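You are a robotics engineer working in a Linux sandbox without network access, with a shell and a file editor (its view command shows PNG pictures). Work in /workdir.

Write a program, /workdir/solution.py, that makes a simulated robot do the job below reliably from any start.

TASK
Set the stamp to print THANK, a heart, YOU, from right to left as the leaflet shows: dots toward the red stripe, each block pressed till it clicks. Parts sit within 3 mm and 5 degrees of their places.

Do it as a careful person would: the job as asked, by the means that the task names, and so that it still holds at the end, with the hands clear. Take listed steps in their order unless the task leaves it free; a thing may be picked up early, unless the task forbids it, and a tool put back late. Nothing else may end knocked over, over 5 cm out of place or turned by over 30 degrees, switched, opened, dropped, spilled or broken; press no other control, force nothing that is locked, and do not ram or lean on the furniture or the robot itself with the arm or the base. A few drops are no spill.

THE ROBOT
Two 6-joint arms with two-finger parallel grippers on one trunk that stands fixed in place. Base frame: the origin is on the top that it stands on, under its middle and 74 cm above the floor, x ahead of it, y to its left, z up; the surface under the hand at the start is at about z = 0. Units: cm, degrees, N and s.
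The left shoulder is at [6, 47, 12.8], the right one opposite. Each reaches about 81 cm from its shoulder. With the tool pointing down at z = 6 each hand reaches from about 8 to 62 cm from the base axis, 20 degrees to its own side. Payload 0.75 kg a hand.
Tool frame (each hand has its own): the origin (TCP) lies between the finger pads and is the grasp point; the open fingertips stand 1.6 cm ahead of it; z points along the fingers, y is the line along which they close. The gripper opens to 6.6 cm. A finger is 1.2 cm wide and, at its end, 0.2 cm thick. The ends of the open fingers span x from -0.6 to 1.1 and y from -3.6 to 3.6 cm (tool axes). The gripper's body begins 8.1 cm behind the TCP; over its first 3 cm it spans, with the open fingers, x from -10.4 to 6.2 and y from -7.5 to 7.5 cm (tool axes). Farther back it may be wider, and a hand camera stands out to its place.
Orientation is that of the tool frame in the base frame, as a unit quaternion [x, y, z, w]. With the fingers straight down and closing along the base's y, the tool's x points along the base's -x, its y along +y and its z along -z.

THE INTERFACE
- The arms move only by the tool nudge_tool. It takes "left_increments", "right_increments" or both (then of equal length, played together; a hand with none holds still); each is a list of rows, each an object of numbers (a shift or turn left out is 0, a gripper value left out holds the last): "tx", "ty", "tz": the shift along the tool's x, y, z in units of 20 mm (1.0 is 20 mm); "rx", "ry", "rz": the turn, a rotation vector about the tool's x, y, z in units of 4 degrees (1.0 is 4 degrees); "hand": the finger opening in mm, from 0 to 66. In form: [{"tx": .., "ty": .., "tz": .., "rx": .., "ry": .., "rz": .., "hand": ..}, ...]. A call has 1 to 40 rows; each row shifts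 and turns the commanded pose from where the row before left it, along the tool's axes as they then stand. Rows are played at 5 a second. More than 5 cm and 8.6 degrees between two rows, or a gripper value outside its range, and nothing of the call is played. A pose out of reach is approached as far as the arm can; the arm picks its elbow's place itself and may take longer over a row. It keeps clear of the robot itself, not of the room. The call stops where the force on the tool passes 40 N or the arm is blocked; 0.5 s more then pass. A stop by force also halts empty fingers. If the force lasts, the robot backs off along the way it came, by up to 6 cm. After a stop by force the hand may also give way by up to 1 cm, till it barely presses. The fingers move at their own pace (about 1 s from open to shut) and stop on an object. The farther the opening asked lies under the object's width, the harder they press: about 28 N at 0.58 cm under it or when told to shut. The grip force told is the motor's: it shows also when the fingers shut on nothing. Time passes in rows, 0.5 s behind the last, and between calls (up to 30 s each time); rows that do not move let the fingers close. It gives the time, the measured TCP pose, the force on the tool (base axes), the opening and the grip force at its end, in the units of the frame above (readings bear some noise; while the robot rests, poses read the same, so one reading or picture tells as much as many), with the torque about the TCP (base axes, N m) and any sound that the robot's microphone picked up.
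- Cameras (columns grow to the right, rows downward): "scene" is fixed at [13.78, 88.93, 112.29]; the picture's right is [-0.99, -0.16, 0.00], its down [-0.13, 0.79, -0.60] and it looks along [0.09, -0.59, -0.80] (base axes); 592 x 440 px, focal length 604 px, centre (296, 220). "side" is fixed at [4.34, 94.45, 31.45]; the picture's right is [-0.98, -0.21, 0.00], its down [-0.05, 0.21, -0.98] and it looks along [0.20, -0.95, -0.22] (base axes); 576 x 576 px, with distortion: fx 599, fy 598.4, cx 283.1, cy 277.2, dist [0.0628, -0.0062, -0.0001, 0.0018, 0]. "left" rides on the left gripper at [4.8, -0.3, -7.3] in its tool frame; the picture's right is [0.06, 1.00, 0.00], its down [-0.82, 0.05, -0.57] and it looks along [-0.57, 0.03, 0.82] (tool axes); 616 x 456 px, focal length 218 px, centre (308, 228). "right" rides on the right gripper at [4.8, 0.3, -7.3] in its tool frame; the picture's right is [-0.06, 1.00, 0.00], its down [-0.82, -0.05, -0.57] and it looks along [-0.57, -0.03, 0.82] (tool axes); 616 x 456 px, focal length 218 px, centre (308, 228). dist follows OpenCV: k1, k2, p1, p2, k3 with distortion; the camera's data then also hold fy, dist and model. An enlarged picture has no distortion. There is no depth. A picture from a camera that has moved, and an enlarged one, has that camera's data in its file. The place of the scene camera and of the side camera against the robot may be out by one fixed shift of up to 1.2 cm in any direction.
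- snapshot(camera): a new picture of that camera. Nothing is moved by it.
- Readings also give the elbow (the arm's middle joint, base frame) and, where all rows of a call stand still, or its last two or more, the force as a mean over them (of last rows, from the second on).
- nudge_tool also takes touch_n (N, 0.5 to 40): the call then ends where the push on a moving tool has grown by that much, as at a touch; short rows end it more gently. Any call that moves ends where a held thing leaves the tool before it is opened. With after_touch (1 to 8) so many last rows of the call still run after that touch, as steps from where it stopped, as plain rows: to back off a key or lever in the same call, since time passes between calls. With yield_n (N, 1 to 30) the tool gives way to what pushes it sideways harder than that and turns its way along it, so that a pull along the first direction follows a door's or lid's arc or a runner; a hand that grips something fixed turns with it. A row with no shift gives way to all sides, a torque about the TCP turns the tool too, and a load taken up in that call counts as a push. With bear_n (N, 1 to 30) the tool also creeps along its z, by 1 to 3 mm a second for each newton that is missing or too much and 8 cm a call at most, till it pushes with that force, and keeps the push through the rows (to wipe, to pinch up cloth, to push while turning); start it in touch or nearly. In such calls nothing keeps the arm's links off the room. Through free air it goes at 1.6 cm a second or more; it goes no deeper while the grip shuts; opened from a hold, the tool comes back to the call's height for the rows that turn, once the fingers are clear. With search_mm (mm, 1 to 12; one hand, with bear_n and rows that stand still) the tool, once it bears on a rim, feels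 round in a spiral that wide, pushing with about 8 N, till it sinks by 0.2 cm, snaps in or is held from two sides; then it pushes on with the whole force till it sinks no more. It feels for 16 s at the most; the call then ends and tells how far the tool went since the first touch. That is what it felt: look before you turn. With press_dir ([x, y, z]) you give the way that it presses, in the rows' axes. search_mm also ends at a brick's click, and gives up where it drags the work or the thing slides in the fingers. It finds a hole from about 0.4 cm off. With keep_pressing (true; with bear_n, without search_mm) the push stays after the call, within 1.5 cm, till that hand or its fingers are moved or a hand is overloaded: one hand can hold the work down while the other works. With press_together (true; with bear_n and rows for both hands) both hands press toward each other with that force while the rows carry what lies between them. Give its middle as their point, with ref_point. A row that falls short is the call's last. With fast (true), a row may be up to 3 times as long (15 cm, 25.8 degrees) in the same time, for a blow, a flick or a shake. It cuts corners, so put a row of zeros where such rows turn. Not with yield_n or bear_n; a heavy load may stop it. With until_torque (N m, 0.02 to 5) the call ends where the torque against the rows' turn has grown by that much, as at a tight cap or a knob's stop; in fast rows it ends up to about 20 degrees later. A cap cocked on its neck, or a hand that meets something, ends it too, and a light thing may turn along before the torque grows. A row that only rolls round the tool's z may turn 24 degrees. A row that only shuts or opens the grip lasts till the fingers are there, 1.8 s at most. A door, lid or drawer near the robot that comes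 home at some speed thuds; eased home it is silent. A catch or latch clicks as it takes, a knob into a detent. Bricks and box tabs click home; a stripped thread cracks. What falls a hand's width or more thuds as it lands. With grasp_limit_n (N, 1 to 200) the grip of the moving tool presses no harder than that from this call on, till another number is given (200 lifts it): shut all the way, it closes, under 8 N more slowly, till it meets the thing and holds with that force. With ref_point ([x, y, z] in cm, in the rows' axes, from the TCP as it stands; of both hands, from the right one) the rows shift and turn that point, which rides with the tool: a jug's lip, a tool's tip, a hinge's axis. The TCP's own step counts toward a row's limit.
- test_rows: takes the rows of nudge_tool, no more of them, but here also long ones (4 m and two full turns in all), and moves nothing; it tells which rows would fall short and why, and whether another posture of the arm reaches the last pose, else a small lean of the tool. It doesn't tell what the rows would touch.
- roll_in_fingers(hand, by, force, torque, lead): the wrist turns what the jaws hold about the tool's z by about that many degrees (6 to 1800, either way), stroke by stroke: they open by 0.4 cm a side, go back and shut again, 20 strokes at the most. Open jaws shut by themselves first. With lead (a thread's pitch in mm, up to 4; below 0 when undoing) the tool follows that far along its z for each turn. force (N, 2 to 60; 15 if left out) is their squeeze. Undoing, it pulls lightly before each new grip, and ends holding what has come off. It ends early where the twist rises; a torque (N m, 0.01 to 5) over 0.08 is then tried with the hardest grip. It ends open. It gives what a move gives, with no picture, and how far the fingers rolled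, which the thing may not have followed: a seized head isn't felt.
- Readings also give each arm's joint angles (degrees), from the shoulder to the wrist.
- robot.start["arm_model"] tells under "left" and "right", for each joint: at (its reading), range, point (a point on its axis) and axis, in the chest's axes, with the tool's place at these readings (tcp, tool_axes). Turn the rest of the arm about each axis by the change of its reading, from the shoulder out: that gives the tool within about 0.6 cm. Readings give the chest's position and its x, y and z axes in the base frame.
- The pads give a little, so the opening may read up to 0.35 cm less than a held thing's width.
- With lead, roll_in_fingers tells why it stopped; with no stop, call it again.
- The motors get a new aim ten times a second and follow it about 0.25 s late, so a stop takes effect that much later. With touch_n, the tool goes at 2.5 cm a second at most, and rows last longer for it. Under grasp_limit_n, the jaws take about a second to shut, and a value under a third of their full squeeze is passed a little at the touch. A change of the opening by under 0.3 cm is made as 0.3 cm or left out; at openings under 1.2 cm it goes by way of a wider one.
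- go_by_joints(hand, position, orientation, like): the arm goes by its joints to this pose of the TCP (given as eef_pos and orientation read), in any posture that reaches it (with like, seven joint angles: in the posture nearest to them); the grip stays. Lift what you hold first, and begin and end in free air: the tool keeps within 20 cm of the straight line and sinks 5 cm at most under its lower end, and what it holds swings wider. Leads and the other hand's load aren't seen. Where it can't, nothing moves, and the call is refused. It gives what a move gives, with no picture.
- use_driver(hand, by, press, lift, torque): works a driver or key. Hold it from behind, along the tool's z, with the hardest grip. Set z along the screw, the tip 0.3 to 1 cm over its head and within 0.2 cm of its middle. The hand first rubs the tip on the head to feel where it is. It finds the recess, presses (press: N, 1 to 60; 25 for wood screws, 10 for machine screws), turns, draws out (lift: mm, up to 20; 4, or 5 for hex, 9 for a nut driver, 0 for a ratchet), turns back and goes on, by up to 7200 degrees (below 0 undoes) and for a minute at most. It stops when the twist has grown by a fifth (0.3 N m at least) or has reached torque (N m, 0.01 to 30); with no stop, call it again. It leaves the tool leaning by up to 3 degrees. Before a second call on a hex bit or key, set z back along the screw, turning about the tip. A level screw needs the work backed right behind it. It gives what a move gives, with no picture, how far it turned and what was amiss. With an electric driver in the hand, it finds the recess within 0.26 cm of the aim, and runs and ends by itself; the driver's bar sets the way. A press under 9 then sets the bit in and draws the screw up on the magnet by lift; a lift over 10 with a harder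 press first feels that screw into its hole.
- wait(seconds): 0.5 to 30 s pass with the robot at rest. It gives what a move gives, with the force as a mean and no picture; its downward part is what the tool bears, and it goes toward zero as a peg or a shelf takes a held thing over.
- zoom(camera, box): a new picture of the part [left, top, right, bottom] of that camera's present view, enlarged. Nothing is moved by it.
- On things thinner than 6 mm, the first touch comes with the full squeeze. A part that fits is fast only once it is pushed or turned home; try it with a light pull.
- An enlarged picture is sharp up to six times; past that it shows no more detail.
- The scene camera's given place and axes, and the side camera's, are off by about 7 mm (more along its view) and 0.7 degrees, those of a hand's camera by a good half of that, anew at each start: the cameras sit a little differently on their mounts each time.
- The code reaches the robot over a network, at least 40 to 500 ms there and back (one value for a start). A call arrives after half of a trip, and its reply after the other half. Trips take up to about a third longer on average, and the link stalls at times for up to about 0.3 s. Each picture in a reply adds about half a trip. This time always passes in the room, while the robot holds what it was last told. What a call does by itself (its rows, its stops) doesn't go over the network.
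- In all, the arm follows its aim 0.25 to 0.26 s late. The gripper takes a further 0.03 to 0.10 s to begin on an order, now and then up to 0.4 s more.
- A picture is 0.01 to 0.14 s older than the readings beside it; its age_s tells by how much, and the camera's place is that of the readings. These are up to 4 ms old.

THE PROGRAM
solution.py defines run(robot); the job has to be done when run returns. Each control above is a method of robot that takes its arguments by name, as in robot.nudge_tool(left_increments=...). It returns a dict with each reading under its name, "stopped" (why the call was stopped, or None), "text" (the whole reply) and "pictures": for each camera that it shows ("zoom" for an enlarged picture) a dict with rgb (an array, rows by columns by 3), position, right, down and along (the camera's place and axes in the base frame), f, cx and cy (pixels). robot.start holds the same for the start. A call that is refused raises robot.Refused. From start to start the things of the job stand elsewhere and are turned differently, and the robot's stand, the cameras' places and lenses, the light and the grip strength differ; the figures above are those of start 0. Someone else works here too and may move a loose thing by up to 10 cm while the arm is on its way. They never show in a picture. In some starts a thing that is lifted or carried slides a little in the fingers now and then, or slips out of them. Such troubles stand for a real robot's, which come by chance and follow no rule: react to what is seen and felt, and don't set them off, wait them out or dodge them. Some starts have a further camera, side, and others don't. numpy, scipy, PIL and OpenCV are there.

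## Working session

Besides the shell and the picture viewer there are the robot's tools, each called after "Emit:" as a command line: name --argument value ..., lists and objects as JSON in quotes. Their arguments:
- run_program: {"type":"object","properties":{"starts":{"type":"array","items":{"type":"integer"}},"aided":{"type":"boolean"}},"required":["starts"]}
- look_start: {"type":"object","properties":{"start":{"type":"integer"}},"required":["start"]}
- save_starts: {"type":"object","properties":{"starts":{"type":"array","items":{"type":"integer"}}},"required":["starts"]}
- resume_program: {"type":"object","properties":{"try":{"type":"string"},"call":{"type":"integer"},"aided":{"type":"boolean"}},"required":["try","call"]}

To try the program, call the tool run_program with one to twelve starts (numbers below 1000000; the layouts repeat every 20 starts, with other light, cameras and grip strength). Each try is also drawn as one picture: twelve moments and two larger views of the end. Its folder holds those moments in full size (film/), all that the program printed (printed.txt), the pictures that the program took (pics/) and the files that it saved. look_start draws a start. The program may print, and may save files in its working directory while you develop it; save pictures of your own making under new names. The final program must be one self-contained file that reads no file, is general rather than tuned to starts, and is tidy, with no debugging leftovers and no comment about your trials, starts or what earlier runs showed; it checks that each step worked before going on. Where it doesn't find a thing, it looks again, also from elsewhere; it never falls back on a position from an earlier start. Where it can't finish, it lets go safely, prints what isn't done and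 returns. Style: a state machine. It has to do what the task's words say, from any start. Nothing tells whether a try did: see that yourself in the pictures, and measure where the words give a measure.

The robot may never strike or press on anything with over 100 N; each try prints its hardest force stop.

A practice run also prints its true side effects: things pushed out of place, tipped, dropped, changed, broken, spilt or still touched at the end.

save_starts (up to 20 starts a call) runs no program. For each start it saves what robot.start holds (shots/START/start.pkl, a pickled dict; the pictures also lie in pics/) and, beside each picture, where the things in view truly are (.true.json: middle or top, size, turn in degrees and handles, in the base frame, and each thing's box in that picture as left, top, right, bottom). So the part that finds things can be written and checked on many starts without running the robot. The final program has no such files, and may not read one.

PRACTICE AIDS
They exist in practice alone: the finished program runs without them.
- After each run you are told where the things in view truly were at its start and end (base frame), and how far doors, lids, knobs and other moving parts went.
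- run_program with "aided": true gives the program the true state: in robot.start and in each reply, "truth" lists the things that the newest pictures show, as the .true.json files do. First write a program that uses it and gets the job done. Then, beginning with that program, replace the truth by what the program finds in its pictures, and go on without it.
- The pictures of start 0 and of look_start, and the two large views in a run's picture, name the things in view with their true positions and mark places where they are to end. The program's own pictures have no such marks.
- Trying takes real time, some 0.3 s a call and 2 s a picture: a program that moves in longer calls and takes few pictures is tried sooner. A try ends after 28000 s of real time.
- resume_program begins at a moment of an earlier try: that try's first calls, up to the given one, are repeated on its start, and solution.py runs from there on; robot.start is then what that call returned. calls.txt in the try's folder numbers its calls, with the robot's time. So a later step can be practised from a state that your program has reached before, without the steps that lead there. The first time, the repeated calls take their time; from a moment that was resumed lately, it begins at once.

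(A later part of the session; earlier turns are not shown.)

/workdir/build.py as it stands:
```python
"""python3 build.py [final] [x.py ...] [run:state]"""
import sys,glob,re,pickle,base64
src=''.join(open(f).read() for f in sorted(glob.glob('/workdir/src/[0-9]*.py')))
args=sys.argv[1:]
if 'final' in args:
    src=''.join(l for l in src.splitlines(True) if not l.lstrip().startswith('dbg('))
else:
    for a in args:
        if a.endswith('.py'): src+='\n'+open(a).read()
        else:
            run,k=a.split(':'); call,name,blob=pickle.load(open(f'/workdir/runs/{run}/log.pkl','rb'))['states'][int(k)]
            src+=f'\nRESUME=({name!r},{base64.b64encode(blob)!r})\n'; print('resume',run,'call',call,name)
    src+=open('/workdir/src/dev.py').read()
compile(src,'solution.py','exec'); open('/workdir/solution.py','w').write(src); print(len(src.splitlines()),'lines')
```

```bash
cd /workdir; cat src/30_arm.py; cat src/40_plan.py
```

```text
# ---------------------------------------------------------------- the arms' geometry

SHOULDERS = {"left": np.array([6.0, 47.0, 12.8]), "right": np.array([6.0, -47.0, 12.8])}
UPPER_ARM, FOREARM, HAND, ELBOW_BEND = 30.59, 30.0, 19.97, 11.23 * DEG
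# The joints: waist, shoulder, elbow, forearm roll, wrist pitch, tool roll.
LOWEST = np.array([-150, -95, 16, -110, 18, -168]) * DEG
HIGHEST = np.array([150, 62, 168, 110, 120, 168]) * DEG
STICTION = np.array([0.2, 0.55, 0.35, 0.1, 0.12, 0.3]) * DEG  # how far each trails its aim
WIDE_OPEN = 6.6


def elbow_and_wrist(side, joints):
    out = heading(joints[0])
    upper, fore = joints[1] + ELBOW_BEND, joints[1] + joints[2]
    elbow = SHOULDERS[side] + UPPER_ARM * (np.sin(upper) * out + np.cos(upper) * Z)
    return elbow, elbow + FOREARM * (np.sin(fore) * out + np.cos(fore) * Z)


def forearm_axes(waist, slope):
    return turn(waist * Z) @ turn(-slope * Y)


def tool_pose(side, joints):
    axes = forearm_axes(joints[0], np.pi / 2 - joints[1] - joints[2])
    z, y, x = (axes @ turn(joints[3] * X) @ turn(joints[4] * Y) @ turn(joints[5] * X)).T
    return pose(np.column_stack([-x, y, z]), elbow_and_wrist(side, joints)[1] + HAND * z)


def joints_for(side, tool):
    """The elbow-up posture for a tool pose; beyond the reach, the stretched arm."""
    wrist = tool[:3, 3] - HAND * tool[:3, 2] - SHOULDERS[side]
    waist, rise = np.arctan2(wrist[1], wrist[0]), np.arctan2(wrist[2], norm(wrist[:2]))
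    span = np.clip(norm(wrist), 1, UPPER_ARM + FOREARM - 1e-6)
    upper = rise + np.arccos((UPPER_ARM ** 2 + span ** 2 - FOREARM ** 2) / (2 * UPPER_ARM * span))
    fore = rise - np.arccos((FOREARM ** 2 + span ** 2 - UPPER_ARM ** 2) / (2 * FOREARM * span))
    _, y, z = tool[:3, :3].T @ forearm_axes(waist, fore)
    twist, pitch = np.arctan2(z[1], -z[2]), np.arccos(np.clip(z[0], -1, 1))
    y = y @ turn(twist * X) @ turn(pitch * Y)
    shoulder = np.pi / 2 - upper - ELBOW_BEND
    return np.array([waist, shoulder, np.pi / 2 - shoulder - fore, twist, pitch, np.arctan2(y[2], y[1])])


def joint_room(joints):
    """How far the tightest joint is from the end of its useful range."""
    return min((joints - LOWEST).min(), (HIGHEST - joints).min())


def pointing_down(at, yaw, lean=(0, 0, 0)):
    """A tool pose with the camera's side toward yaw, leaned by the rotation vector."""
    return pose(turn(lean) @ np.column_stack([heading(yaw), heading(yaw - np.pi / 2), -Z]), at)


GRIPPER_BALLS = np.array(
    [(x, y, z, 1.5) for x, y, z in product((-1.2, 1.2), np.linspace(-6, 6, 7), (-7.5, -10))]
    + [(x, y, z, 1.7) for (x, z), y in product(((-8.8, -11.1), (-6.5, -11.5), (-4, -11.5)), (-0.9, 0.9))]
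    + [(5.3, 0, -7.9, 1.1), (3.5, 0, -8.3, 0.7), (0, 0, -14, 3.3), (0, 0, -17, 3.3), (0, 0, -20, 3.3)])


def hand_balls(width):
    """Balls (x, y, z, radius) in the tool's axes that stand for the hand at this opening."""
    balls = []
    for side, back in product((-1, 1), (0, 0.7, 1.4, 2.2, 3.2, 4.4, 5.8, 7)):
        xs = np.linspace(min(-0.6, -0.3 - 0.38 * min(back, 6)), 0.9 + 0.25 * back + 0.3 * (back > 4), 3 + 2 * (back > 2))
        ys = (width / 2 + 0.05 * back, width / 2 + 0.2 + 0.43 * back)
        balls += [(x, side * y, 1.6 - back, 0.06 * back) for x, y in product(xs, ys)]
    return np.vstack([balls, GRIPPER_BALLS])


def block_balls(frame):
    corners = carry(frame, np.array(list(product((-1, 0, 1), repeat=3))) * BLOCK)
    return np.column_stack([corners, np.zeros(len(corners))])


def drum_distance(points, middle, radius, height):
    beyond = np.column_stack([norm(points[:, :2] - middle[:2]) - radius, points[:, 2] - height])
    return norm(np.maximum(beyond, 0)) + np.minimum(beyond.max(1), 0)


class Obstacles:
    """The table, the robot's fixed parts, the given boxes, and what lies beyond the board."""

    def __init__(self, boxes=(), board=None):
        self.boxes = list(boxes)
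        self.board = board

    def floor(self, points):
        if self.board is None:
            return points[:, 2] - BOARD_TOP
        return np.minimum(points[:, 2], box_distance(points, *self.board))

    def things(self, points):
        distances = [box_distance(points, *box) for box in self.boxes]
        distances += [drum_distance(points, np.zeros(2), 5.1, 5), rod_distance(points, 6 * Z, 8 * Z, 4.4),
                      rod_distance(points, 9 * Z, (-22, 0, 55), 2.6)]
        for shoulder in SHOULDERS.values():
            distances += [drum_distance(points, shoulder, 11, 1.2), drum_distance(points, shoulder, 6.6, 9),
                          drum_distance(points, shoulder, 5.5, 17), drum_distance(points, shoulder - 12 * X, 7, 5)]
        if self.board is not None:
            local = carry(inverse(self.board[0]), points)
            distances.append(0.94 * (self.board[1][1] + 1.5 + 0.36 * local[:, 2] - local[:, 1]))  # the leaflet
        return np.min(distances, axis=0)

    def side_room(self, side, points):
        """How far the points are from where a wall may stand beside the table."""
        outward = np.sign(SHOULDERS[side][1])
        limit = abs(SHOULDERS[side][1]) + 11
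        if self.board is not None:
            limit = max(limit, outward * self.board[0][1, 3] + self.board[1][0] + 28)
        return limit - outward * points[..., 1]

    def room(self, side, tool, balls, joints=None):
        """How clear the hand is of the floor, and how clear hand and arm are of all else."""
        elbow, wrist = elbow_and_wrist(side, joints_for(side, tool) if joints is None else joints)
        points, radii = carry(tool, balls[:, :3]), balls[:, 3]
        own_arm = np.minimum(rod_distance(points, SHOULDERS[side], elbow, 3.5),
                             np.where(radii < 3, rod_distance(points, elbow, wrist, 2.8), np.inf))
        things = self.things(np.vstack([points, np.linspace(elbow, wrist, 7)]))
        hand = np.minimum(np.minimum(things[:-7], own_arm), self.side_room(side, points)) - radii
        arm = min(things[-7:].min() - 3.5, self.side_room(side, elbow) - 5.5)
        return (self.floor(points) - radii).min(), min(hand.min(), arm)


def sweep(side, start, goal, pace, spin=7 * DEG):
    """Tool poses from start to goal: round the shoulder, with the wrist's joints turning evenly."""
    ends = [joints_for(side, tool) for tool in (start, goal)]
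    a, b = (tool[:3, 3] - SHOULDERS[side] for tool in (start, goal))
    bearing = np.arctan2(a[1], a[0])
    swing = wrap(np.arctan2(b[1], b[0]) - bearing)
    length = max(norm(b - a), abs(swing) * max(norm(a[:2]), norm(b[:2])))
    change = ends[1] - ends[0]
    angle = abs(change[0] - change[5]) + abs(change[3]) + abs(change[1] + change[2] + change[4])
    count = int(max(length / pace, angle / spin)) + 1
    poses = []
    for share in np.arange(1, count + 1) / count:
        radius = norm(a[:2]) + share * (norm(b[:2]) - norm(a[:2]))
        at = SHOULDERS[side] + radius * heading(bearing + share * swing) + (a[2] + share * (b[2] - a[2])) * Z
        poses.append(pose(tool_pose(side, ends[0] + share * change)[:3, :3], at))
    return poses[:-1] + [goal]


def straight(start, goal, pace, spin=6 * DEG):
    """Tool poses on the straight line from start to goal."""
    twist, step = turn_of(goal @ inverse(start)), goal[:3, 3] - start[:3, 3]
    count = int(max(norm(step) / pace, norm(twist) / spin) - 1e-6) + 1
    return [pose(turn(share * twist) @ start[:3, :3], start[:3, 3] + share * step)
            for share in np.arange(1, count + 1) / count]


# ---------------------------------------------------------------- driving an arm

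class Setback(Exception):
    """A step went wrong; the job recovers and tries anew."""


class Arm:
    """One arm. Poses given to it and told by it are true ones: its calibration is applied here."""

    def __init__(self, robot, side):
        self.robot, self.side = robot, side
        self.offsets = np.zeros(6)
        self.lag = np.zeros(6)  # aim minus reading, the stiction aside
        self.ways = np.zeros(6)  # the way in which each joint moved last
        self.held = None  # the pose of a held block in the tool's axes
        self.barred = []  # tool poses that the arm found no way to
        self.clicked = False
        self.brown = 1.7
        self.take_readings(robot.start)
        self.aim = self.reading
        picture = robot.snapshot(camera=side)["pictures"][side]
        self.nominal_mount = self.mount = inverse(self.reading) @ camera_pose(picture)
        self.lens = View(picture, self.mount)
        self.mount_doubt = 1.0

    def take_readings(self, reply):
        axes = Rotation.from_quat(reply[self.side + "_orientation"]).as_matrix()
        self.reading = pose(axes, reply[self.side + "_eef_pos"])
        self.width = reply[self.side + "_gripper_width"]
        self.force = np.array(reply[self.side + "_contact_force"])
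        self.listen(reply)

    def listen(self, reply):
        self.clicked |= any(sound in str(reply.get("heard")) for sound in ("snap", "click"))

    @property
    def motors(self):
        return joints_for(self.side, self.reading)

    @property
    def joints(self):
        return self.motors + self.offsets

    @property
    def tool(self):
        return tool_pose(self.side, self.joints)

    def balls(self, width=None):
        hand = hand_balls(self.width if width is None else width)
        return hand if self.held is None else np.vstack([hand, block_balls(self.held)])

    def reaches(self, tool, margin=0.0):
        return joint_room(joints_for(self.side, tool) - self.offsets) > margin

    def rows_to(self, aims):
        """The rows that lead the aim through these poses, and the pose after each row."""
        rows, poses = [], [self.aim]
        for aim in aims:
            for target in straight(poses[-1], aim, 4.5, 8.2 * DEG):
                step = inverse(poses[-1]) @ target
                values = np.r_[step[:3, 3] / 2, turn_of(step) / (4 * DEG)]
                rows.append(dict(zip(("tx", "ty", "tz", "rx", "ry", "rz"), values.tolist())))
                poses.append(target)
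        return rows, poses[1:]

    def play(self, aims, width=None, **options):
        """Leads the aim through these poses, as the readings count them. Returns the last reply."""
        rows, poses = self.rows_to(aims)
        if width is not None:
            rows[0]["hand"] = 10 * width
        for first in range(0, len(rows), 40):
            reply = self.robot.nudge_tool(**{self.side + "_increments": rows[first:first + 40]}, **options)
            self.take_readings(reply)
            if reply["stopped"]:
                self.aim, self.ways = self.reading, np.zeros(6)
                break
            self.aim = poses[first:first + 40][-1]
        return reply

    def aims_for(self, tools):
        """Aims that lead each joint by its lag and stiction, and the ways in which the joints end."""
        aims, last, ways = [], self.motors, self.ways
        for tool in tools:
            motors = joints_for(self.side, tool) - self.offsets
            moved = np.abs(motors - last) > 0.03 * DEG
            ways, last = np.where(moved, np.sign(motors - last), ways), np.where(moved, motors, last)
            aims.append(tool_pose(self.side, motors + self.lag + ways * STICTION))
        return aims, ways

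    def follow(self, tools, width=None, learn=1.0, **options):
        """Moves through these tool poses, and learns by this share how far the joints lag behind their aim."""
        aims, self.ways = self.aims_for(tools)
        reply = self.play(aims + aims[-1:], width, **options)
        if reply["stopped"]:
            raise Setback(f"the {self.side} arm was stopped: {reply['stopped']}")
        self.lag = self.lag + learn * (joints_for(self.side, self.aim) - self.motors - self.ways * STICTION - self.lag)

    def relax(self):
        """Takes the push off whatever the hand bears on, without moving it."""
        self.ways = np.zeros(6)
        self.play([tool_pose(self.side, self.motors + self.lag)])

    def rise(self, height):
        tools = [tool for tool in straight(self.tool, shift(z=height) @ self.tool, 0.7) if self.reaches(tool, -5 * DEG)]
        if tools:
            self.follow(tools)

    def settle(self, goal, within, tries=3):
        """Corrects the pose till the readings tell that it is reached; doesn't force its way."""
        for _ in range(tries):
            distance, angle = gap(self.tool, goal)
            if norm(self.force) > 20 or distance > 0.9:
                raise Setback(f"the {self.side} hand met something")
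            if distance + 2 * angle < within:
                break
            self.follow([goal], learn=0.7)

    def route(self, goal, obstacles, width=None):
        """Tool poses that lead to the goal clear of the obstacles, or None."""
        start, balls = self.tool, self.balls(max(self.width, width or 0))
        ends = [min(obstacles.room(self.side, tool, balls)) for tool in (start, goal)]
        for lift, upright in product((0, 3, 6, 10, 15), (False, True)):
            stops = [shift(z=lift) @ start, shift(z=lift) @ goal]
            if upright:
                middle = (joints_for(self.side, stops[0]) + joints_for(self.side, stops[1])) / 2
                radius = np.clip(norm((stops[0] + stops[1])[:2, 3] / 2 - SHOULDERS[self.side][:2]), 28, 42)
                at = SHOULDERS[self.side] * (1, 1, 0) + radius * heading(middle[0]) + max(start[2, 3], goal[2, 3]) * Z
                stops.insert(1, pointing_down(at + lift * Z, middle[0] - middle[5] + np.pi))
            tools = straight(start, stops[0], 2.0) if lift else []
            for a, b in zip(stops, stops[1:]):
                tools += sweep(self.side, a, b, 2.5)
            tools += straight(stops[-1], goal, 1.5) if lift else []
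            if self.passes(tools, obstacles, balls, (start, goal), ends):
                return tools
        return None

    def passes(self, tools, obstacles, balls, ends, end_rooms):
        last = self.joints
        slack = min(0, joint_room(self.motors)) - 3 * DEG
        for tool in tools:
            joints = joints_for(self.side, tool)
            if joint_room(joints - self.offsets) < slack or np.abs(joints - last).max() > 30 * DEG:
                return False
            needed = min(2.2, *(room - 0.15 + 0.15 * gap(tool, end)[0] for end, room in zip(ends, end_rooms)))
            if min(obstacles.room(self.side, tool, balls, joints)) < needed:
                return False
            last = joints
        return True

    def allows(self, tools):
        """Whether the robot finds these tool poses within reach and clear of itself."""
        aims = self.aims_for(tools)[0]
        rows = self.rows_to(aims[:-1:1 + len(aims) // 22] + aims[-1:])[0]
        if len(rows) > 40:
            rows = self.rows_to(aims[:-1:4] + aims[-1:])[0][:40]
        return "fall short" not in self.robot.test_rows(**{self.side + "_increments": rows})["text"]

    def travel(self, goal, obstacles, width=None, onward=()):
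        """Goes to the goal if there is a clear way to it and on through the onward poses; tells whether it did."""
        tools = self.route(goal, obstacles, width)
        if tools is not None:
            tools[-1:] = straight(([self.tool] + tools)[-2], goal, 1.0, 3 * DEG)
        if tools is None or not self.allows(tools + list(onward)):
            self.barred += list(onward)
            return False
        self.follow(tools, width)
        return True

    def grip(self, width, **options):
        return self.play([self.aim], width, **options)

    def look(self, at=None, span=None):
        """A picture of the hand's camera; with a point, enlarged to about this span (cm) round it."""
        if at is None:
            reply = self.robot.snapshot(camera=self.side)
        else:
            self.lens.pose = self.tool @ self.mount
            depth = max((at - self.lens.eye) @ self.lens.pose[:3, 2], 1)
            half = self.lens.size / 2 * np.clip(span * self.lens.f / depth / self.lens.size[1], 1 / 6, 1)
            middle = np.clip(self.lens.project(at) + 0.5, half, self.lens.size - half)
            reply = self.robot.zoom(camera=self.side, box=np.r_[middle - half, middle + half].tolist())
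        picture = reply["pictures"][self.side if at is None else "zoom"]
        self.listen(reply)
        self.reading = camera_pose(picture) @ inverse(self.nominal_mount)
        view = View(picture, self.tool @ self.mount, self.brown)
        if self.mount_doubt:
            cover_fingers(view, self.tool, self.width, self.mount_doubt)
        if self.held is not None and at is None:
            view.cover(carry(self.tool @ self.held, CORNERS * (BLOCK + 0.3)))
        return view

    def calibrate_mount(self):
        """Finds where the camera sits on the hand from the open fingers; tells whether it did."""
        self.mount, self.mount_doubt = self.nominal_mount, 0.0
        for span, reaches in ((None, (30, 20, 12, 6, 3)), (8, (8, 5, 3, 2))):
            view = self.look(span and carry(self.tool, (-0.45, 0, 0.7)), span)
            fit = fit_edges(view, self.tool, finger_outline(self.width), reaches, 0.08, trust=(0.3 * DEG, 0.3 * DEG, 1.0))
            self.mount = inverse(fit.pose) @ view.pose
        found = fit.share > 0.7 and gap(self.mount, self.nominal_mount)[0] < 2
        self.mount, self.mount_doubt = (self.mount, 0.06) if found else (self.nominal_mount, 1.0)
        return found


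def calibration_poses(arm, holder, obstacles):
    """Tool poses that show the holder to an arm's camera with its joints in many postures."""
    toward = holder[:3, 3] - SHOULDERS[arm.side]
    bearing = np.arctan2(toward[1], toward[0])
    for distance, yaw, lean_way, lean, short in ((18, 40, 0, 0, -2), (24, 90, 0, 0, 4), (20, 130, 90, 30, 0), (17, 180, 0, 20, 3),
                                                 (30, 180, 0, 20, 0), (20, 230, -90, 30, 0), (17, 270, 0, 0, 3), (24, 320, 0, 0, -2)):
        tool = pointing_down(0, bearing + yaw * DEG, turn((bearing + lean_way * DEG) * Z) @ (-lean * DEG * Y))
        for shorter in (0, 3, 6):
            eye = holder[:3, 3] - (short + shorter) * heading(bearing) - distance * tool[:3, :3] @ (-0.27, 0, 0.96)
            tool[:3, 3] = eye - tool[:3, :3] @ arm.mount[:3, 3]
            if arm.reaches(tool) and min(obstacles.room(arm.side, tool, arm.balls())) > 3:
                yield tool
                break


Sighting = namedtuple("Sighting", "arm motors in_camera root")


def sighting(arm, view, fit):
    """A fit of the holder, kept in the camera's axes with the square root of its weight."""
    axes = np.kron(np.eye(2), view.pose[:3, :3])
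    spread = np.linalg.inv(axes.T @ fit.weight @ axes + 1e-3 * np.eye(6))
    spread += np.diag(np.repeat([0.25 * DEG, 0.06], 3) ** 2)
    return Sighting(arm, arm.motors, inverse(view.pose) @ fit.pose, np.linalg.cholesky(np.linalg.inv(spread)).T)


def calibrate_joints(arms, sightings, holder):
    """Sets the joint offsets with which all sightings agree on a level holder, and returns that."""
    expected = np.array([1.5, 1.5, 1.5, 4, 2, 3]) * DEG

    def placed(values):
        return pose(turn(values[2] * Z), (values[0], values[1], HOLDER_TOP))

    def errors(values):
        offsets = dict(zip(arms, values[3:].reshape(-1, 6)))
        rows = [own / expected for own in offsets.values()]
        for arm, motors, seen, root in sightings:
            predicted = inverse(tool_pose(arm.side, motors + offsets[arm]) @ arm.mount) @ placed(values)
            rows.append(root @ np.r_[turn_of(predicted @ inverse(seen)), predicted[:3, 3] - seen[:3, 3]])
        return np.concatenate(rows)

    first = np.r_[holder[:2, 3], np.arctan2(holder[1, 0], holder[0, 0]), np.ravel([arm.offsets for arm in arms])]
    values = least_squares(errors, first, loss="soft_l1", f_scale=2, x_scale="jac").x
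    for arm, offsets in zip(arms, values[3:].reshape(-1, 6)):
        arm.offsets = offsets
    return placed(values)


# ---------------------------------------------------------------- planning how to move a block

GRIP_X = 0.2  # where a block's middle is held, across the fingers
APPROACH, LIFT = 4.0, 3.5
UPRIGHT, LYING = (np.eye(3),), (turn(np.pi / 2 * Y), turn(-np.pi / 2 * Y))
OTHER_WAYS = (turn(np.pi / 2 * X), turn(-np.pi / 2 * X), turn(np.pi * Y))

# held is the block's pose in the tool's axes, span its size between the fingers.
Grasp = namedtuple("Grasp", "arm held span opening cost")


def block_box(frame):
    return frame, BLOCK + RELIEF * Z


def stands(frame):
    return frame[2, 2] > 0.85


def ease(arm, tool):
    """A cost that grows where the arm is stretched, folded or near a joint's end; infinite beyond."""
    joints = joints_for(arm.side, tool) - arm.offsets
    room = joint_room(joints) / DEG
    return np.inf if room < 1 else 2 * np.exp(-room / 12) + 0.3 * abs(joints[3])


def clearance_cost(arm, tools, balls, obstacles):
    """A cost for having the hand at all these poses; infinite where it can't be."""
    cost = max(ease(arm, tool) for tool in tools)
    if cost == np.inf or any(distance < 2 and angle < 10 * DEG for distance, angle in (gap(tools[0], bar) for bar in arm.barred)):
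        return np.inf
    floor, things = np.min([obstacles.room(arm.side, tool, balls) for tool in tools], axis=0)
    return np.inf if floor < -0.1 or things < 0.3 else cost + 2 * np.exp(-things / 0.7) + np.exp(-(floor + 0.1) / 0.3)


def grasps(arm, frame, obstacles, leans, closings=(1, 0, 2), depth=1.4):
    """The ways to take a block: closing along one of its axes, with the tool leaned about that."""
    found = []
    for closing, side, lean in product(closings, (1, -1), leans):
        axis = side * frame[:3, closing]
        if abs(axis[2]) > 0.45:
            continue
        ahead = turn(lean * DEG * axis) @ unit(axis * axis[2] - Z)
        middle, span = frame[:3, 3] + (closing == 2) * RELIEF / 2 * frame[:3, 2], 2 * BLOCK[closing] + (closing == 2) * RELIEF
        tool = pose(np.column_stack([np.cross(axis, ahead), axis, ahead]), middle) @ shift(-GRIP_X, 0, -depth)
        tools = (tool, tool @ shift(z=-APPROACH), shift(z=LIFT) @ tool)
        cost, opening = min((clearance_cost(arm, tools, hand_balls(span + spare), obstacles) + 1 / spare, span + spare)
                            for spare in (2.0, 1.2, 0.7))
        if cost < np.inf:
            found.append(Grasp(arm, inverse(tool) @ frame, span, opening, cost + (closing == 2)))
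    return found


def free_spots(board, obstacles):
    """Points on the board with room round them, and how much."""
    frame, half = board
    spots = carry(frame, [(x, y, half[2]) for x, y in product(np.arange(2.5 - half[0], half[0] - 2.4, 2.0),
                                                              np.arange(2.5 - half[1], half[1] - 2.4, 2.0))])
    room = obstacles.things(spots + 1.5 * Z)
    return spots[room > 2.6], room[room > 2.6]


def resting_places(grasp, stances, spots, obstacles):
    """Poses in which the hand can put the block down, spot by spot, as (cost, pose)."""
    balls, to_tool = hand_balls(grasp.span + 1.4), inverse(grasp.held)
    turned = [pose(turn(yaw * Z) @ stance, half_height(stance) * Z) for stance in stances
              for yaw in np.arange(0, 360, 15) * DEG if (stance @ to_tool[:3, 2])[2] < -np.cos(56 * DEG)]
    for spot in spots if turned else ():
        options = []
        for frame in sorted((shift(*spot) @ frame for frame in turned), key=lambda frame: ease(grasp.arm, frame @ to_tool))[:8]:
            tool = frame @ to_tool
            options.append((clearance_cost(grasp.arm, (tool, tool @ shift(z=-APPROACH), shift(z=LIFT) @ tool), balls, obstacles), frame))
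        yield from sorted((option for option in options if option[0] < np.inf), key=lambda option: option[0])[:4]


def viewpoints(arm, target, directions, obstacles):
    """Tool poses from which the camera sees a point clearly, each from one of the given directions."""
    balls = hand_balls(WIDE_OPEN)
    for direction in directions:
        azimuth, slope = np.arctan2(direction[1], direction[0]), np.arccos(direction[2])
        ray = target + np.linspace(0.5, 14, 16)[:, None] * direction
        if obstacles.things(ray).min() < 0.3 or obstacles.floor(ray).min() < 0.3:
            continue
        for distance, lean in product((19, 25, 32, 40), (0, 15 * DEG, -15 * DEG)):
            tool = pointing_down(0, azimuth) @ pose(turn(-lean * Y))
            tool[:3, 3] = target + distance * direction - tool[:3, :3] @ arm.mount[:3, 3]
            if 5 * DEG < slope - lean < 60 * DEG and arm.reaches(tool, 3 * DEG) and min(obstacles.room(arm.side, tool, balls)) > 3:
                yield direction, tool
                break


def looking_from(azimuth, elevation):
    return np.cos(elevation * DEG) * heading(azimuth) + np.sin(elevation * DEG) * Z
```

```bash
cd /workdir; python3 build.py
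```

```text
1891 lines
```

Emit:
run_program --starts '[0,1,2,4,5,6,7,8,9,10,11,12]' --aided true

```text
start 0: the program ran to its end; ended at 3351 s after 1720 calls; force stops 0; side effects: none; picture: runs/012_start0/film.png
truly, at the start (base frame, cm): letter a block middle [35.1, 37.9, 1.7], turned 106.0 degrees; heart type block middle [32.5, 25.3, 2.3], turned -90.0 degrees; letter k block middle [20.5, 42.1, 1.7], turned -161.0 degrees; letter n block middle [28.5, 25.0, 1.7], turned -57.0 degrees; letter h block middle [34.0, -5.6, 1.7], turned 142.0 degrees; letter o block middle [32.5, -14.5, 2.3], turned -90.0 degrees; letter t block middle [32.5, -19.7, 2.3], turned -90.0 degrees; letter u block middle [15.6, -3.3, 0.9], turned 14.0 degrees; letter y block middle [15.3, -20.7, 0.9], turned -148.0 degrees; letter e block middle [32.5, 30.5, 2.3], turned -90.0 degrees; brown type holder middle [28.0, 8.0, 1.9], turned -90.0 degrees; letter v block middle [25.0, -14.5, 2.3], turned -90.0 degrees; blue project board middle [36.5, 8.0, 0.4], turned -90.0 degrees; letter l block middle [25.0, 30.5, 2.3], turned -90.0 degrees; stamp leaflet middle [66.9, 2.6, 13.3], turned -90.0 degrees
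truly, at the end (base frame, cm): letter a block middle [28.4, 3.5, 3.5], turned -89.0 degrees; heart type block middle [28.3, 10.1, 3.5], turned -90.0 degrees; letter k block middle [28.3, 7.9, 3.5], turned -90.0 degrees; letter n block middle [28.3, 5.7, 3.5], turned -90.0 degrees; letter h block middle [28.4, 1.3, 3.5], turned -90.0 degrees; letter o block middle [28.3, 14.5, 3.5], turned -90.0 degrees; letter t block middle [28.4, -0.9, 3.5], turned -90.0 degrees; letter u block middle [42.4, 39.3, 2.3], turned -11.0 degrees; letter y block middle [28.3, 12.3, 3.5], turned -90.0 degrees; letter e block middle [32.5, 30.5, 2.3], turned -90.0 degrees; letter l block middle [25.0, 30.5, 2.3], turned -90.0 degrees; letter v block middle [25.0, -14.5, 2.3], turned -90.0 degrees; brown type holder middle [28.3, 7.9, 1.9], turned -90.0 degrees; blue project board middle [36.5, 8.0, 0.4], turned -90.0 degrees
real 3683 cpu 728 views 473 Not done: not set: U (the holder isn't where it was)

start 1: the program ran to its end; ended at 3093 s after 1696 calls; force stops 0; side effects: none; picture: runs/012_start1/film.png
truly, at the start (base frame, cm): letter a block middle [22.5, 30.7, 2.3], turned -90.0 degrees; heart type block middle [22.5, 20.3, 2.3], turned -90.0 degrees; letter k block middle [5.1, 31.3, 0.9], turned -156.0 degrees; letter n block middle [8.0, 20.1, 0.9], turned -158.0 degrees; letter h block middle [25.3, -9.6, 1.7], turned 43.0 degrees; letter o block middle [24.7, -21.2, 1.7], turned -179.0 degrees; letter t block middle [22.8, -30.2, 1.7], turned 115.0 degrees; letter u block middle [6.9, -11.3, 0.9], turned -175.0 degrees; letter y block middle [9.4, -23.2, 1.5], turned -180.0 degrees; blue project board middle [26.5, 3.0, 0.4], turned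 -90.0 degrees; letter v block middle [15.0, -19.5, 2.3], turned -90.0 degrees; letter e block middle [22.5, 25.5, 2.3], turned -90.0 degrees; brown type holder middle [18.0, 3.0, 1.9], turned -90.0 degrees; stamp leaflet middle [55.8, -1.0, 13.3], turned -93.0 degrees; letter l block middle [15.0, 25.5, 2.3], turned -90.0 degrees
truly, at the end (base frame, cm): letter a block middle [18.1, -1.2, 3.5], turned -91.0 degrees; heart type block middle [18.2, 5.4, 3.5], turned -91.0 degrees; letter k block middle [18.2, 3.2, 3.5], turned -91.0 degrees; letter n block middle [18.2, 1.0, 3.5], turned -91.0 degrees; letter h block middle [18.1, -3.4, 3.5], turned -91.0 degrees; letter o block middle [18.2, 9.8, 3.5], turned -90.0 degrees; letter t block middle [18.1, -5.6, 3.5], turned -91.0 degrees; letter u block middle [32.6, 20.6, 2.3], turned -44.0 degrees; letter y block middle [18.2, 7.6, 3.5], turned -91.0 degrees; letter e block middle [22.5, 25.5, 2.3], turned -90.0 degrees; letter l block middle [15.0, 25.5, 2.3], turned -90.0 degrees; letter v block middle [15.0, -19.5, 2.3], turned -90.0 degrees
real 3401 cpu 559 views 470 Not done: not set: U (the holder isn't where it was)

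start 2: the program ran to its end; ended at 1112 s after 813 calls; force stops 0; side effects: none; picture: runs/012_start2/film.png
truly, at the start (base frame, cm): letter a block middle [35.7, 29.3, 1.7], turned 66.0 degrees; heart type block middle [27.5, 20.3, 2.3], turned -90.0 degrees; letter k block middle [22.1, 35.7, 1.7], turned 80.0 degrees; letter n block middle [13.1, 22.7, 1.3], turned -143.0 degrees; letter h block middle [27.5, -14.3, 2.3], turned -90.0 degrees; letter o block middle [28.6, -18.5, 1.7], turned 90.0 degrees; letter t block middle [32.4, -21.9, 1.7], turned -79.0 degrees; letter u block middle [13.4, -9.0, 0.9], turned 26.0 degrees; letter y block middle [18.8, -29.4, 1.7], turned -21.0 degrees; blue project board middle [31.5, 3.0, 0.4], turned -90.0 degrees; letter e block middle [27.5, 25.5, 2.3], turned -90.0 degrees; brown type holder middle [23.0, 3.0, 1.9], turned -90.0 degrees; letter v block middle [20.0, -19.5, 2.3], turned -90.0 degrees; letter l block middle [20.0, 25.5, 2.3], turned -90.0 degrees; stamp leaflet middle [60.9, 2.3, 13.3], turned -91.0 degrees
truly, at the end (base frame, cm): letter a block middle [23.2, -1.4, 3.5], turned -90.0 degrees; heart type block middle [23.1, 5.2, 3.5], turned -90.0 degrees; letter k block middle [23.1, 3.0, 3.5], turned -90.0 degrees; letter n block middle [23.1, 0.8, 3.5], turned -90.0 degrees; letter h block middle [23.2, -3.6, 3.5], turned -90.0 degrees; letter o block middle [23.1, 9.6, 3.5], turned -90.0 degrees; letter t block middle [23.2, -5.8, 3.5], turned -90.0 degrees; letter u block middle [23.1, 11.8, 3.5], turned -90.0 degrees; letter y block middle [23.1, 7.4, 3.5], turned -90.0 degrees; letter e block middle [27.5, 25.5, 2.3], turned -90.0 degrees; letter l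 block middle [20.0, 25.5, 2.3], turned -90.0 degrees; letter v block middle [20.0, -19.5, 2.3], turned -90.0 degrees
real 1240 cpu 124 views 215 All nine blocks are set, and each has clicked.

start 4: the program ran to its end; ended at 3005 s after 1582 calls; force stops 1, the hardest at 44 N; side effects: none; picture: runs/012_start4/film.png
truly, at the start (base frame, cm): letter a block middle [29.9, 31.0, 1.7], turned -163.0 degrees; heart type block middle [24.6, 15.6, 1.7], turned -111.0 degrees; letter k block middle [15.5, 32.8, 1.7], turned 94.0 degrees; letter n block middle [15.0, 15.3, 2.3], turned -90.0 degrees; letter h block middle [22.5, -19.3, 2.3], turned -90.0 degrees; letter o block middle [22.5, -24.5, 2.3], turned -90.0 degrees; letter t block middle [27.3, -27.0, 1.7], turned 92.0 degrees; letter u block middle [7.9, -13.0, 0.9], turned 137.0 degrees; letter y block middle [8.4, -31.5, 0.9], turned -107.0 degrees; blue project board middle [26.5, -2.0, 0.4], turned -90.0 degrees; stamp leaflet middle [57.8, 2.8, 13.3], turned -89.0 degrees; letter e block middle [22.5, 20.5, 2.3], turned -90.0 degrees; brown type holder middle [18.0, -2.0, 1.9], turned -90.0 degrees; letter v block middle [15.0, -24.5, 2.3], turned -90.0 degrees; letter l block middle [15.0, 20.5, 2.3], turned -90.0 degrees
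truly, at the end (base frame, cm): letter a block middle [18.1, -6.3, 3.5], turned -90.0 degrees; heart type block middle [18.1, 0.3, 3.5], turned -90.0 degrees; letter k block middle [18.1, -1.9, 3.5], turned -90.0 degrees; letter n block middle [18.1, -4.1, 3.5], turned -90.0 degrees; letter h block middle [18.1, -8.5, 3.5], turned -90.0 degrees; letter o block middle [18.1, 4.7, 3.5], turned -90.0 degrees; letter t block middle [18.1, -10.7, 3.5], turned -90.0 degrees; letter u block middle [34.5, 21.3, 2.3], turned -43.0 degrees; letter y block middle [18.1, 2.5, 3.5], turned -90.0 degrees; letter e block middle [22.5, 20.5, 2.3], turned -90.0 degrees; letter v block middle [15.0, -24.5, 2.3], turned -90.0 degrees; letter l block middle [15.0, 20.5, 2.3], turned -90.0 degrees
real 3368 cpu 581 views 432 Not done: not set: U (the holder isn't where it was)

start 5: the program ran to its end; ended at 2749 s after 1504 calls; force stops 0; side effects: none; picture: runs/012_start5/film.png
truly, at the start (base frame, cm): letter a block middle [32.5, 25.7, 2.3], turned -90.0 degrees; heart type block middle [32.5, 15.3, 2.3], turned -90.0 degrees; letter k block middle [15.3, 27.6, 0.9], turned -93.0 degrees; letter n block middle [17.4, 6.3, 0.9], turned 87.0 degrees; letter h block middle [37.5, -16.1, 1.7], turned -168.0 degrees; letter o block middle [35.5, -23.5, 1.7], turned 120.0 degrees; letter t block middle [32.3, -35.2, 1.7], turned -71.0 degrees; letter u block middle [28.0, -20.1, 1.7], turned 68.0 degrees; letter y block middle [27.5, -28.3, 1.7], turned 164.0 degrees; brown type holder middle [28.0, -2.0, 1.9], turned -90.0 degrees; letter e block middle [32.5, 20.5, 2.3], turned -90.0 degrees; blue project board middle [36.5, -2.0, 0.4], turned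 -90.0 degrees; letter l block middle [25.0, 20.5, 2.3], turned -90.0 degrees; letter v block middle [25.0, -24.5, 2.3], turned -90.0 degrees; stamp leaflet middle [66.4, -2.7, 13.3], turned -86.0 degrees
truly, at the end (base frame, cm): letter a block middle [28.2, -6.5, 3.5], turned -90.0 degrees; heart type block middle [28.2, 0.1, 3.5], turned -90.0 degrees; letter k block middle [28.2, -2.1, 3.5], turned -90.0 degrees; letter n block middle [28.2, -4.3, 3.5], turned -90.0 degrees; letter h block middle [28.2, -8.7, 3.5], turned -90.0 degrees; letter o block middle [28.2, 4.5, 3.5], turned -90.0 degrees; letter t block middle [28.2, -10.9, 3.5], turned -90.0 degrees; letter u block middle [40.0, 31.6, 2.3], turned -24.0 degrees; letter y block middle [28.2, 2.3, 3.5], turned -90.0 degrees; letter v block middle [25.0, -24.5, 2.3], turned -90.0 degrees; letter e block middle [32.5, 20.5, 2.3], turned -90.0 degrees; letter l block middle [25.0, 20.5, 2.3], turned -90.0 degrees
real 3293 cpu 625 views 414 Not done: not set: U (the holder isn't in sight)

start 6: the program ran to its end; ended at 3882 s after 2219 calls; force stops 0; side effects: none; picture: runs/012_start6/film.png
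truly, at the start (base frame, cm): letter a block middle [25.7, 31.0, 1.7], turned -109.0 degrees; heart type block middle [22.1, 12.8, 1.7], turned 14.0 degrees; letter k block middle [18.6, 29.1, 1.7], turned -133.0 degrees; letter n block middle [16.9, 13.1, 1.7], turned 108.0 degrees; letter h block middle [24.2, -14.6, 1.7], turned -130.0 degrees; letter o block middle [27.5, -25.1, 1.7], turned 177.0 degrees; letter t block middle [22.8, -32.0, 1.7], turned 145.0 degrees; letter u block middle [7.3, -22.9, 0.9], turned -105.0 degrees; letter y block middle [15.4, -32.8, 1.7], turned -141.0 degrees; letter e block middle [22.5, 20.5, 2.3], turned -90.0 degrees; blue project board middle [26.5, -2.0, 0.4], turned -90.0 degrees; letter v block middle [15.0, -24.5, 2.3], turned -90.0 degrees; brown type holder middle [18.0, -2.0, 1.9], turned -90.0 degrees; letter l block middle [15.0, 20.5, 2.3], turned -90.0 degrees; stamp leaflet middle [57.8, -2.0, 13.3], turned -90.0 degrees
truly, at the end (base frame, cm): letter a block middle [18.2, -6.6, 3.5], turned -90.0 degrees; heart type block middle [18.2, 0.0, 3.5], turned -90.0 degrees; letter k block middle [18.2, -2.2, 3.5], turned -90.0 degrees; letter n block middle [18.2, -4.4, 3.5], turned -90.0 degrees; letter h block middle [18.2, -8.8, 3.5], turned -90.0 degrees; letter o block middle [18.2, 4.4, 3.5], turned -90.0 degrees; letter t block middle [18.2, -11.0, 3.5], turned -90.0 degrees; letter u block middle [35.0, 23.4, 2.3], turned -38.0 degrees; letter y block middle [18.2, 2.2, 3.5], turned -90.0 degrees; letter v block middle [15.0, -24.5, 2.3], turned -90.0 degrees; letter e block middle [22.5, 20.5, 2.3], turned -90.0 degrees; letter l block middle [15.0, 20.5, 2.3], turned -90.0 degrees
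real 4233 cpu 743 views 620 Not done: not set: U (the holder isn't where it was)

start 7: the program ran to its end; ended at 1123 s after 840 calls; force stops 0; side effects: none; picture: runs/012_start7/film.png
truly, at the start (base frame, cm): letter a block middle [42.1, 16.7, 1.7], turned -47.0 degrees; heart type block middle [36.7, 6.7, 1.7], turned -115.0 degrees; letter k block middle [25.2, 22.7, 1.7], turned -99.0 degrees; letter n block middle [30.4, 3.3, 1.7], turned 165.0 degrees; letter h block middle [37.0, -22.8, 1.7], turned -143.0 degrees; letter o block middle [32.5, -34.5, 2.3], turned -90.0 degrees; letter t block middle [38.2, -37.0, 1.7], turned -169.0 degrees; letter u block middle [20.3, -28.0, 1.7], turned 178.0 degrees; letter y block middle [27.9, -44.3, 1.7], turned -135.0 degrees; letter v block middle [25.0, -34.5, 2.3], turned -90.0 degrees; teal box lid flap middle [40.0, 76.4, 0.2], turned to 0.0 degrees (shut 90.0, open 0.0); brown type holder middle [28.0, -12.0, 1.9], turned -90.0 degrees; blue project board middle [36.5, -12.0, 0.4], turned -90.0 degrees; letter e block middle [32.5, 10.5, 2.3], turned -90.0 degrees; letter l block middle [25.0, 10.5, 2.3], turned -90.0 degrees; teal box lid middle [40.0, 85.8, 0.2], turned to 0.0 degrees (shut 90.0, open 0.0)
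truly, at the end (base frame, cm): letter a block middle [28.1, -16.3, 3.5], turned -90.0 degrees; heart type block middle [28.1, -9.7, 3.5], turned -90.0 degrees; letter k block middle [28.1, -11.9, 3.5], turned -90.0 degrees; letter n block middle [28.1, -14.1, 3.5], turned -90.0 degrees; letter h block middle [28.1, -18.5, 3.5], turned -90.0 degrees; letter o block middle [28.1, -5.3, 3.5], turned -90.0 degrees; letter t block middle [28.1, -20.7, 3.5], turned -90.0 degrees; letter u block middle [28.1, -3.1, 3.5], turned -90.0 degrees; letter y block middle [28.1, -7.5, 3.5], turned -90.0 degrees; letter v block middle [25.0, -34.5, 2.3], turned -90.0 degrees; brown type holder middle [28.1, -11.9, 1.9], turned -90.0 degrees; letter e block middle [32.5, 10.5, 2.3], turned -90.0 degrees; letter l block middle [25.0, 10.5, 2.3], turned -90.0 degrees; blue project board middle [36.5, -12.0, 0.4], turned -90.0 degrees
truly, parts that move: teal box lid flap turns from 90 (shut) to 0 (open) degrees: 0 at the start, 0 to 0 on the way, 0 at the end; teal box lid turns from 90 (shut) to 0 (open) degrees: 0 at the start, 0 to 0 on the way, 0 at the end
real 1286 cpu 139 views 231 All nine blocks are set, and each has clicked.

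start 8: the program ran to its end; ended at 2941 s after 1647 calls; force stops 0; side effects: none; picture: runs/012_start8/film.png
truly, at the start (base frame, cm): letter a block middle [29.6, 22.7, 1.7], turned 83.0 degrees; heart type block middle [31.7, 10.3, 1.7], turned 77.0 degrees; letter k block middle [17.0, 26.3, 1.7], turned 166.0 degrees; letter n block middle [13.3, 12.1, 1.3], turned -154.0 degrees; letter h block middle [31.6, -22.1, 1.7], turned 59.0 degrees; letter o block middle [29.2, -29.2, 1.7], turned -14.0 degrees; letter t block middle [31.3, -33.7, 1.7], turned 75.0 degrees; letter u block middle [12.9, -17.6, 1.2], turned -167.0 degrees; letter y block middle [23.8, -35.7, 1.7], turned 17.0 degrees; letter e block middle [27.5, 15.5, 2.3], turned -90.0 degrees; blue project board middle [31.5, -7.0, 0.4], turned -90.0 degrees; letter l block middle [20.0, 15.5, 2.3], turned -90.0 degrees; brown type holder middle [23.0, -7.0, 1.9], turned -90.0 degrees; letter v block middle [20.0, -29.5, 2.3], turned -90.0 degrees; stamp leaflet middle [60.6, -2.4, 13.3], turned -90.0 degrees
truly, at the end (base frame, cm): letter a block middle [23.2, -11.0, 3.5], turned -90.0 degrees; heart type block middle [23.2, -4.4, 3.5], turned -90.0 degrees; letter k block middle [23.2, -6.6, 3.5], turned -90.0 degrees; letter n block middle [23.2, -8.8, 3.5], turned -90.0 degrees; letter h block middle [23.3, -13.2, 3.5], turned -90.0 degrees; letter o block middle [23.2, 0.0, 3.5], turned -90.0 degrees; letter t block middle [23.3, -15.4, 3.5], turned -90.0 degrees; letter u block middle [38.2, 26.2, 2.3], turned -33.0 degrees; letter y block middle [23.2, -2.2, 3.5], turned -90.0 degrees; letter v block middle [20.0, -29.5, 2.3], turned -90.0 degrees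; letter e block middle [27.5, 15.5, 2.3], turned -90.0 degrees; letter l block middle [20.0, 15.5, 2.3], turned -90.0 degrees; blue project board middle [31.5, -7.0, 0.4], turned -90.0 degrees; brown type holder middle [23.2, -6.6, 1.9], turned -90.0 degrees
real 3503 cpu 729 views 453 Not done: not set: U (the holder isn't where it was)

start 9: the program ran to its end; ended at 1291 s after 962 calls; force stops 0; side effects: none; picture: runs/012_start9/film.png
truly, at the start (base frame, cm): letter a block middle [27.5, 20.7, 2.3], turned -90.0 degrees; heart type block middle [32.0, 8.3, 1.7], turned -93.0 degrees; letter k block middle [10.2, 17.2, 0.9], turned 86.0 degrees; letter n block middle [13.3, 1.6, 1.3], turned -105.0 degrees; letter h block middle [30.9, -25.9, 1.7], turned 24.0 degrees; letter o block middle [31.9, -31.6, 1.7], turned -55.0 degrees; letter t block middle [28.6, -39.1, 1.7], turned 91.0 degrees; letter u block middle [17.0, -25.3, 1.7], turned 166.0 degrees; letter y block middle [22.9, -40.8, 1.7], turned -103.0 degrees; letter v block middle [20.0, -29.5, 2.3], turned -90.0 degrees; brown type holder middle [23.0, -7.0, 1.9], turned -90.0 degrees; blue project board middle [31.5, -7.0, 0.4], turned -90.0 degrees; stamp leaflet middle [59.5, -15.8, 13.3], turned -91.0 degrees; letter e block middle [27.5, 15.5, 2.3], turned -90.0 degrees
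truly, at the end (base frame, cm): letter a block middle [23.0, -11.3, 3.5], turned -90.0 degrees; heart type block middle [32.0, 8.3, 1.7], turned -93.0 degrees; letter k block middle [10.2, 17.2, 0.9], turned 86.0 degrees; letter n block middle [37.4, 26.7, 1.7], turned -31.0 degrees; letter h block middle [23.0, -13.5, 3.5], turned -90.0 degrees; letter o block middle [31.9, -31.6, 1.7], turned -55.0 degrees; letter t block middle [23.1, -15.7, 3.5], turned -90.0 degrees; letter u block middle [17.0, -25.3, 1.7], turned 166.0 degrees; letter y block middle [22.9, -40.8, 1.7], turned -103.0 degrees; letter v block middle [20.0, -29.5, 2.3], turned -90.0 degrees; letter e block middle [27.5, 15.5, 2.3], turned -90.0 degrees; letter l block middle [20.0, 15.5, 2.3], turned -90.0 degrees; stamp leaflet middle [59.5, -15.8, 13.3], turned -91.0 degrees; blue project board middle [31.5, -7.0, 0.4], turned -90.0 degrees; brown type holder middle [23.0, -6.9, 1.9], turned -90.0 degrees
real 1419 cpu 163 views 305 Not done: not set: N, K, heart, Y, O, U (the right hand met something)

start 10: the program ran to its end; ended at 1793 s after 1033 calls; force stops 0; side effects: none; picture: runs/012_start10/film.png
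truly, at the start (base frame, cm): letter a block middle [41.7, 33.5, 1.7], turned 138.0 degrees; heart type block middle [36.6, 21.2, 1.7], turned 82.0 degrees; letter k block middle [25.5, 41.0, 0.9], turned -71.0 degrees; letter n block middle [28.4, 19.1, 1.7], turned 29.0 degrees; letter h block middle [35.0, -12.9, 1.7], turned -147.0 degrees; letter o block middle [32.1, -22.1, 1.7], turned -162.0 degrees; letter t block middle [37.7, -24.6, 1.7], turned 36.0 degrees; letter u block middle [15.8, -14.7, 0.9], turned -86.0 degrees; letter y block middle [20.2, -24.8, 1.7], turned -180.0 degrees; letter e block middle [32.5, 25.5, 2.3], turned -90.0 degrees; letter v block middle [25.0, -19.5, 2.3], turned -90.0 degrees; letter l block middle [25.0, 25.5, 2.3], turned -90.0 degrees; brown type holder middle [28.0, 3.0, 1.9], turned -90.0 degrees; blue project board middle [36.5, 3.0, 0.4], turned -90.0 degrees; stamp leaflet middle [65.2, 6.1, 13.3], turned -92.0 degrees
truly, at the end (base frame, cm): letter a block middle [28.2, -1.4, 3.5], turned -90.0 degrees; heart type block middle [28.2, 5.2, 3.5], turned -90.0 degrees; letter k block middle [28.2, 3.0, 3.5], turned -90.0 degrees; letter n block middle [28.2, 0.8, 3.5], turned -90.0 degrees; letter h block middle [28.2, -3.6, 3.5], turned -90.0 degrees; letter o block middle [28.2, 9.6, 3.5], turned -90.0 degrees; letter t block middle [28.2, -5.8, 3.5], turned -90.0 degrees; letter u block middle [28.2, 11.8, 3.5], turned -90.0 degrees; letter y block middle [28.2, 7.4, 3.5], turned -90.0 degrees; letter e block middle [32.5, 25.5, 2.3], turned -90.0 degrees; letter l block middle [25.0, 25.5, 2.3], turned -90.0 degrees; letter v block middle [25.0, -19.5, 2.3], turned -90.0 degrees
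real 1742 cpu 155 views 290 All nine blocks are set, and each has clicked.

start 11: the program ran to its end; ended at 2477 s after 1557 calls; force stops 0; side effects: none; picture: runs/012_start11/film.png
truly, at the start (base frame, cm): letter a block middle [35.3, 29.6, 1.7], turned -73.0 degrees; heart type block middle [35.5, 17.2, 1.7], turned 68.0 degrees; letter k block middle [20.3, 30.2, 1.7], turned 167.0 degrees; letter n block middle [20.5, 14.9, 1.7], turned -168.0 degrees; letter h block middle [34.2, -12.3, 1.7], turned -102.0 degrees; letter o block middle [32.5, -19.5, 2.3], turned -90.0 degrees; letter t block middle [32.5, -24.7, 2.3], turned -90.0 degrees; letter u block middle [18.2, -7.2, 0.9], turned -120.0 degrees; letter y block middle [21.5, -25.2, 1.7], turned 112.0 degrees; letter e block middle [32.5, 25.5, 2.3], turned -90.0 degrees; letter v block middle [25.0, -19.5, 2.3], turned -90.0 degrees; letter l block middle [25.0, 25.5, 2.3], turned -90.0 degrees; brown type holder middle [28.0, 3.0, 1.9], turned -90.0 degrees; blue project board middle [36.5, 3.0, 0.4], turned -90.0 degrees; stamp leaflet middle [66.9, 0.1, 13.3], turned -86.0 degrees
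truly, at the end (base frame, cm): letter a block middle [28.1, -1.2, 3.5], turned -90.0 degrees; heart type block middle [28.1, 5.4, 3.5], turned -90.0 degrees; letter k block middle [28.1, 3.2, 3.5], turned -90.0 degrees; letter n block middle [28.1, 1.0, 3.5], turned -90.0 degrees; letter h block middle [28.1, -3.4, 3.5], turned -90.0 degrees; letter o block middle [28.1, 9.8, 3.5], turned -90.0 degrees; letter t block middle [28.1, -5.6, 3.5], turned -90.0 degrees; letter u block middle [40.7, 36.4, 2.3], turned -17.0 degrees; letter y block middle [28.1, 7.6, 3.5], turned -90.0 degrees; letter e block middle [32.5, 25.5, 2.3], turned -90.0 degrees; letter l block middle [25.0, 25.5, 2.3], turned -90.0 degrees; letter v block middle [25.0, -19.5, 2.3], turned -90.0 degrees; brown type holder middle [28.1, 3.2, 1.9], turned -90.0 degrees
real 2884 cpu 451 views 428 Not done: not set: U (the holder isn't where it was)

start 12: the program ran to its end; ended at 2514 s after 1531 calls; force stops 0; side effects: none; picture: runs/012_start12/film.png
truly, at the start (base frame, cm): letter a block middle [27.5, 25.7, 2.3], turned -90.0 degrees; heart type block middle [32.1, 7.8, 1.7], turned -164.0 degrees; letter k block middle [23.1, 29.0, 1.7], turned 148.0 degrees; letter n block middle [15.4, 8.8, 1.7], turned -176.0 degrees; letter h block middle [32.5, -17.6, 1.7], turned 161.0 degrees; letter o block middle [27.8, -22.1, 1.7], turned 59.0 degrees; letter t block middle [29.7, -28.9, 1.7], turned -79.0 degrees; letter u block middle [13.4, -19.5, 0.9], turned 172.0 degrees; letter y block middle [16.0, -26.9, 1.7], turned 155.0 degrees; letter v block middle [20.0, -24.5, 2.3], turned -90.0 degrees; brown type holder middle [23.0, -2.0, 1.9], turned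 -90.0 degrees; blue project board middle [31.5, -2.0, 0.4], turned -90.0 degrees; letter e block middle [27.5, 20.5, 2.3], turned -90.0 degrees; letter l block middle [20.0, 20.5, 2.3], turned -90.0 degrees; stamp leaflet middle [61.0, -5.4, 13.3], turned -88.0 degrees
truly, at the end (base frame, cm): letter a block middle [23.1, -6.5, 3.5], turned -90.0 degrees; heart type block middle [23.1, 0.1, 3.5], turned -90.0 degrees; letter k block middle [23.1, -2.1, 3.5], turned -90.0 degrees; letter n block middle [23.1, -4.3, 3.5], turned -90.0 degrees; letter h block middle [23.1, -8.7, 3.5], turned -90.0 degrees; letter o block middle [37.2, 27.5, 2.3], turned -33.0 degrees; letter t block middle [23.1, -10.9, 3.5], turned -90.0 degrees; letter u block middle [13.4, -19.5, 0.9], turned 172.0 degrees; letter y block middle [23.1, 2.3, 3.5], turned -90.0 degrees; letter v block middle [20.0, -24.5, 2.3], turned -90.0 degrees; letter e block middle [27.5, 20.5, 2.3], turned -90.0 degrees; letter l block middle [20.0, 20.5, 2.3], turned -90.0 degrees
real 3368 cpu 714 views 426 Not done: not set: O, U (the holder isn't where it was)
```

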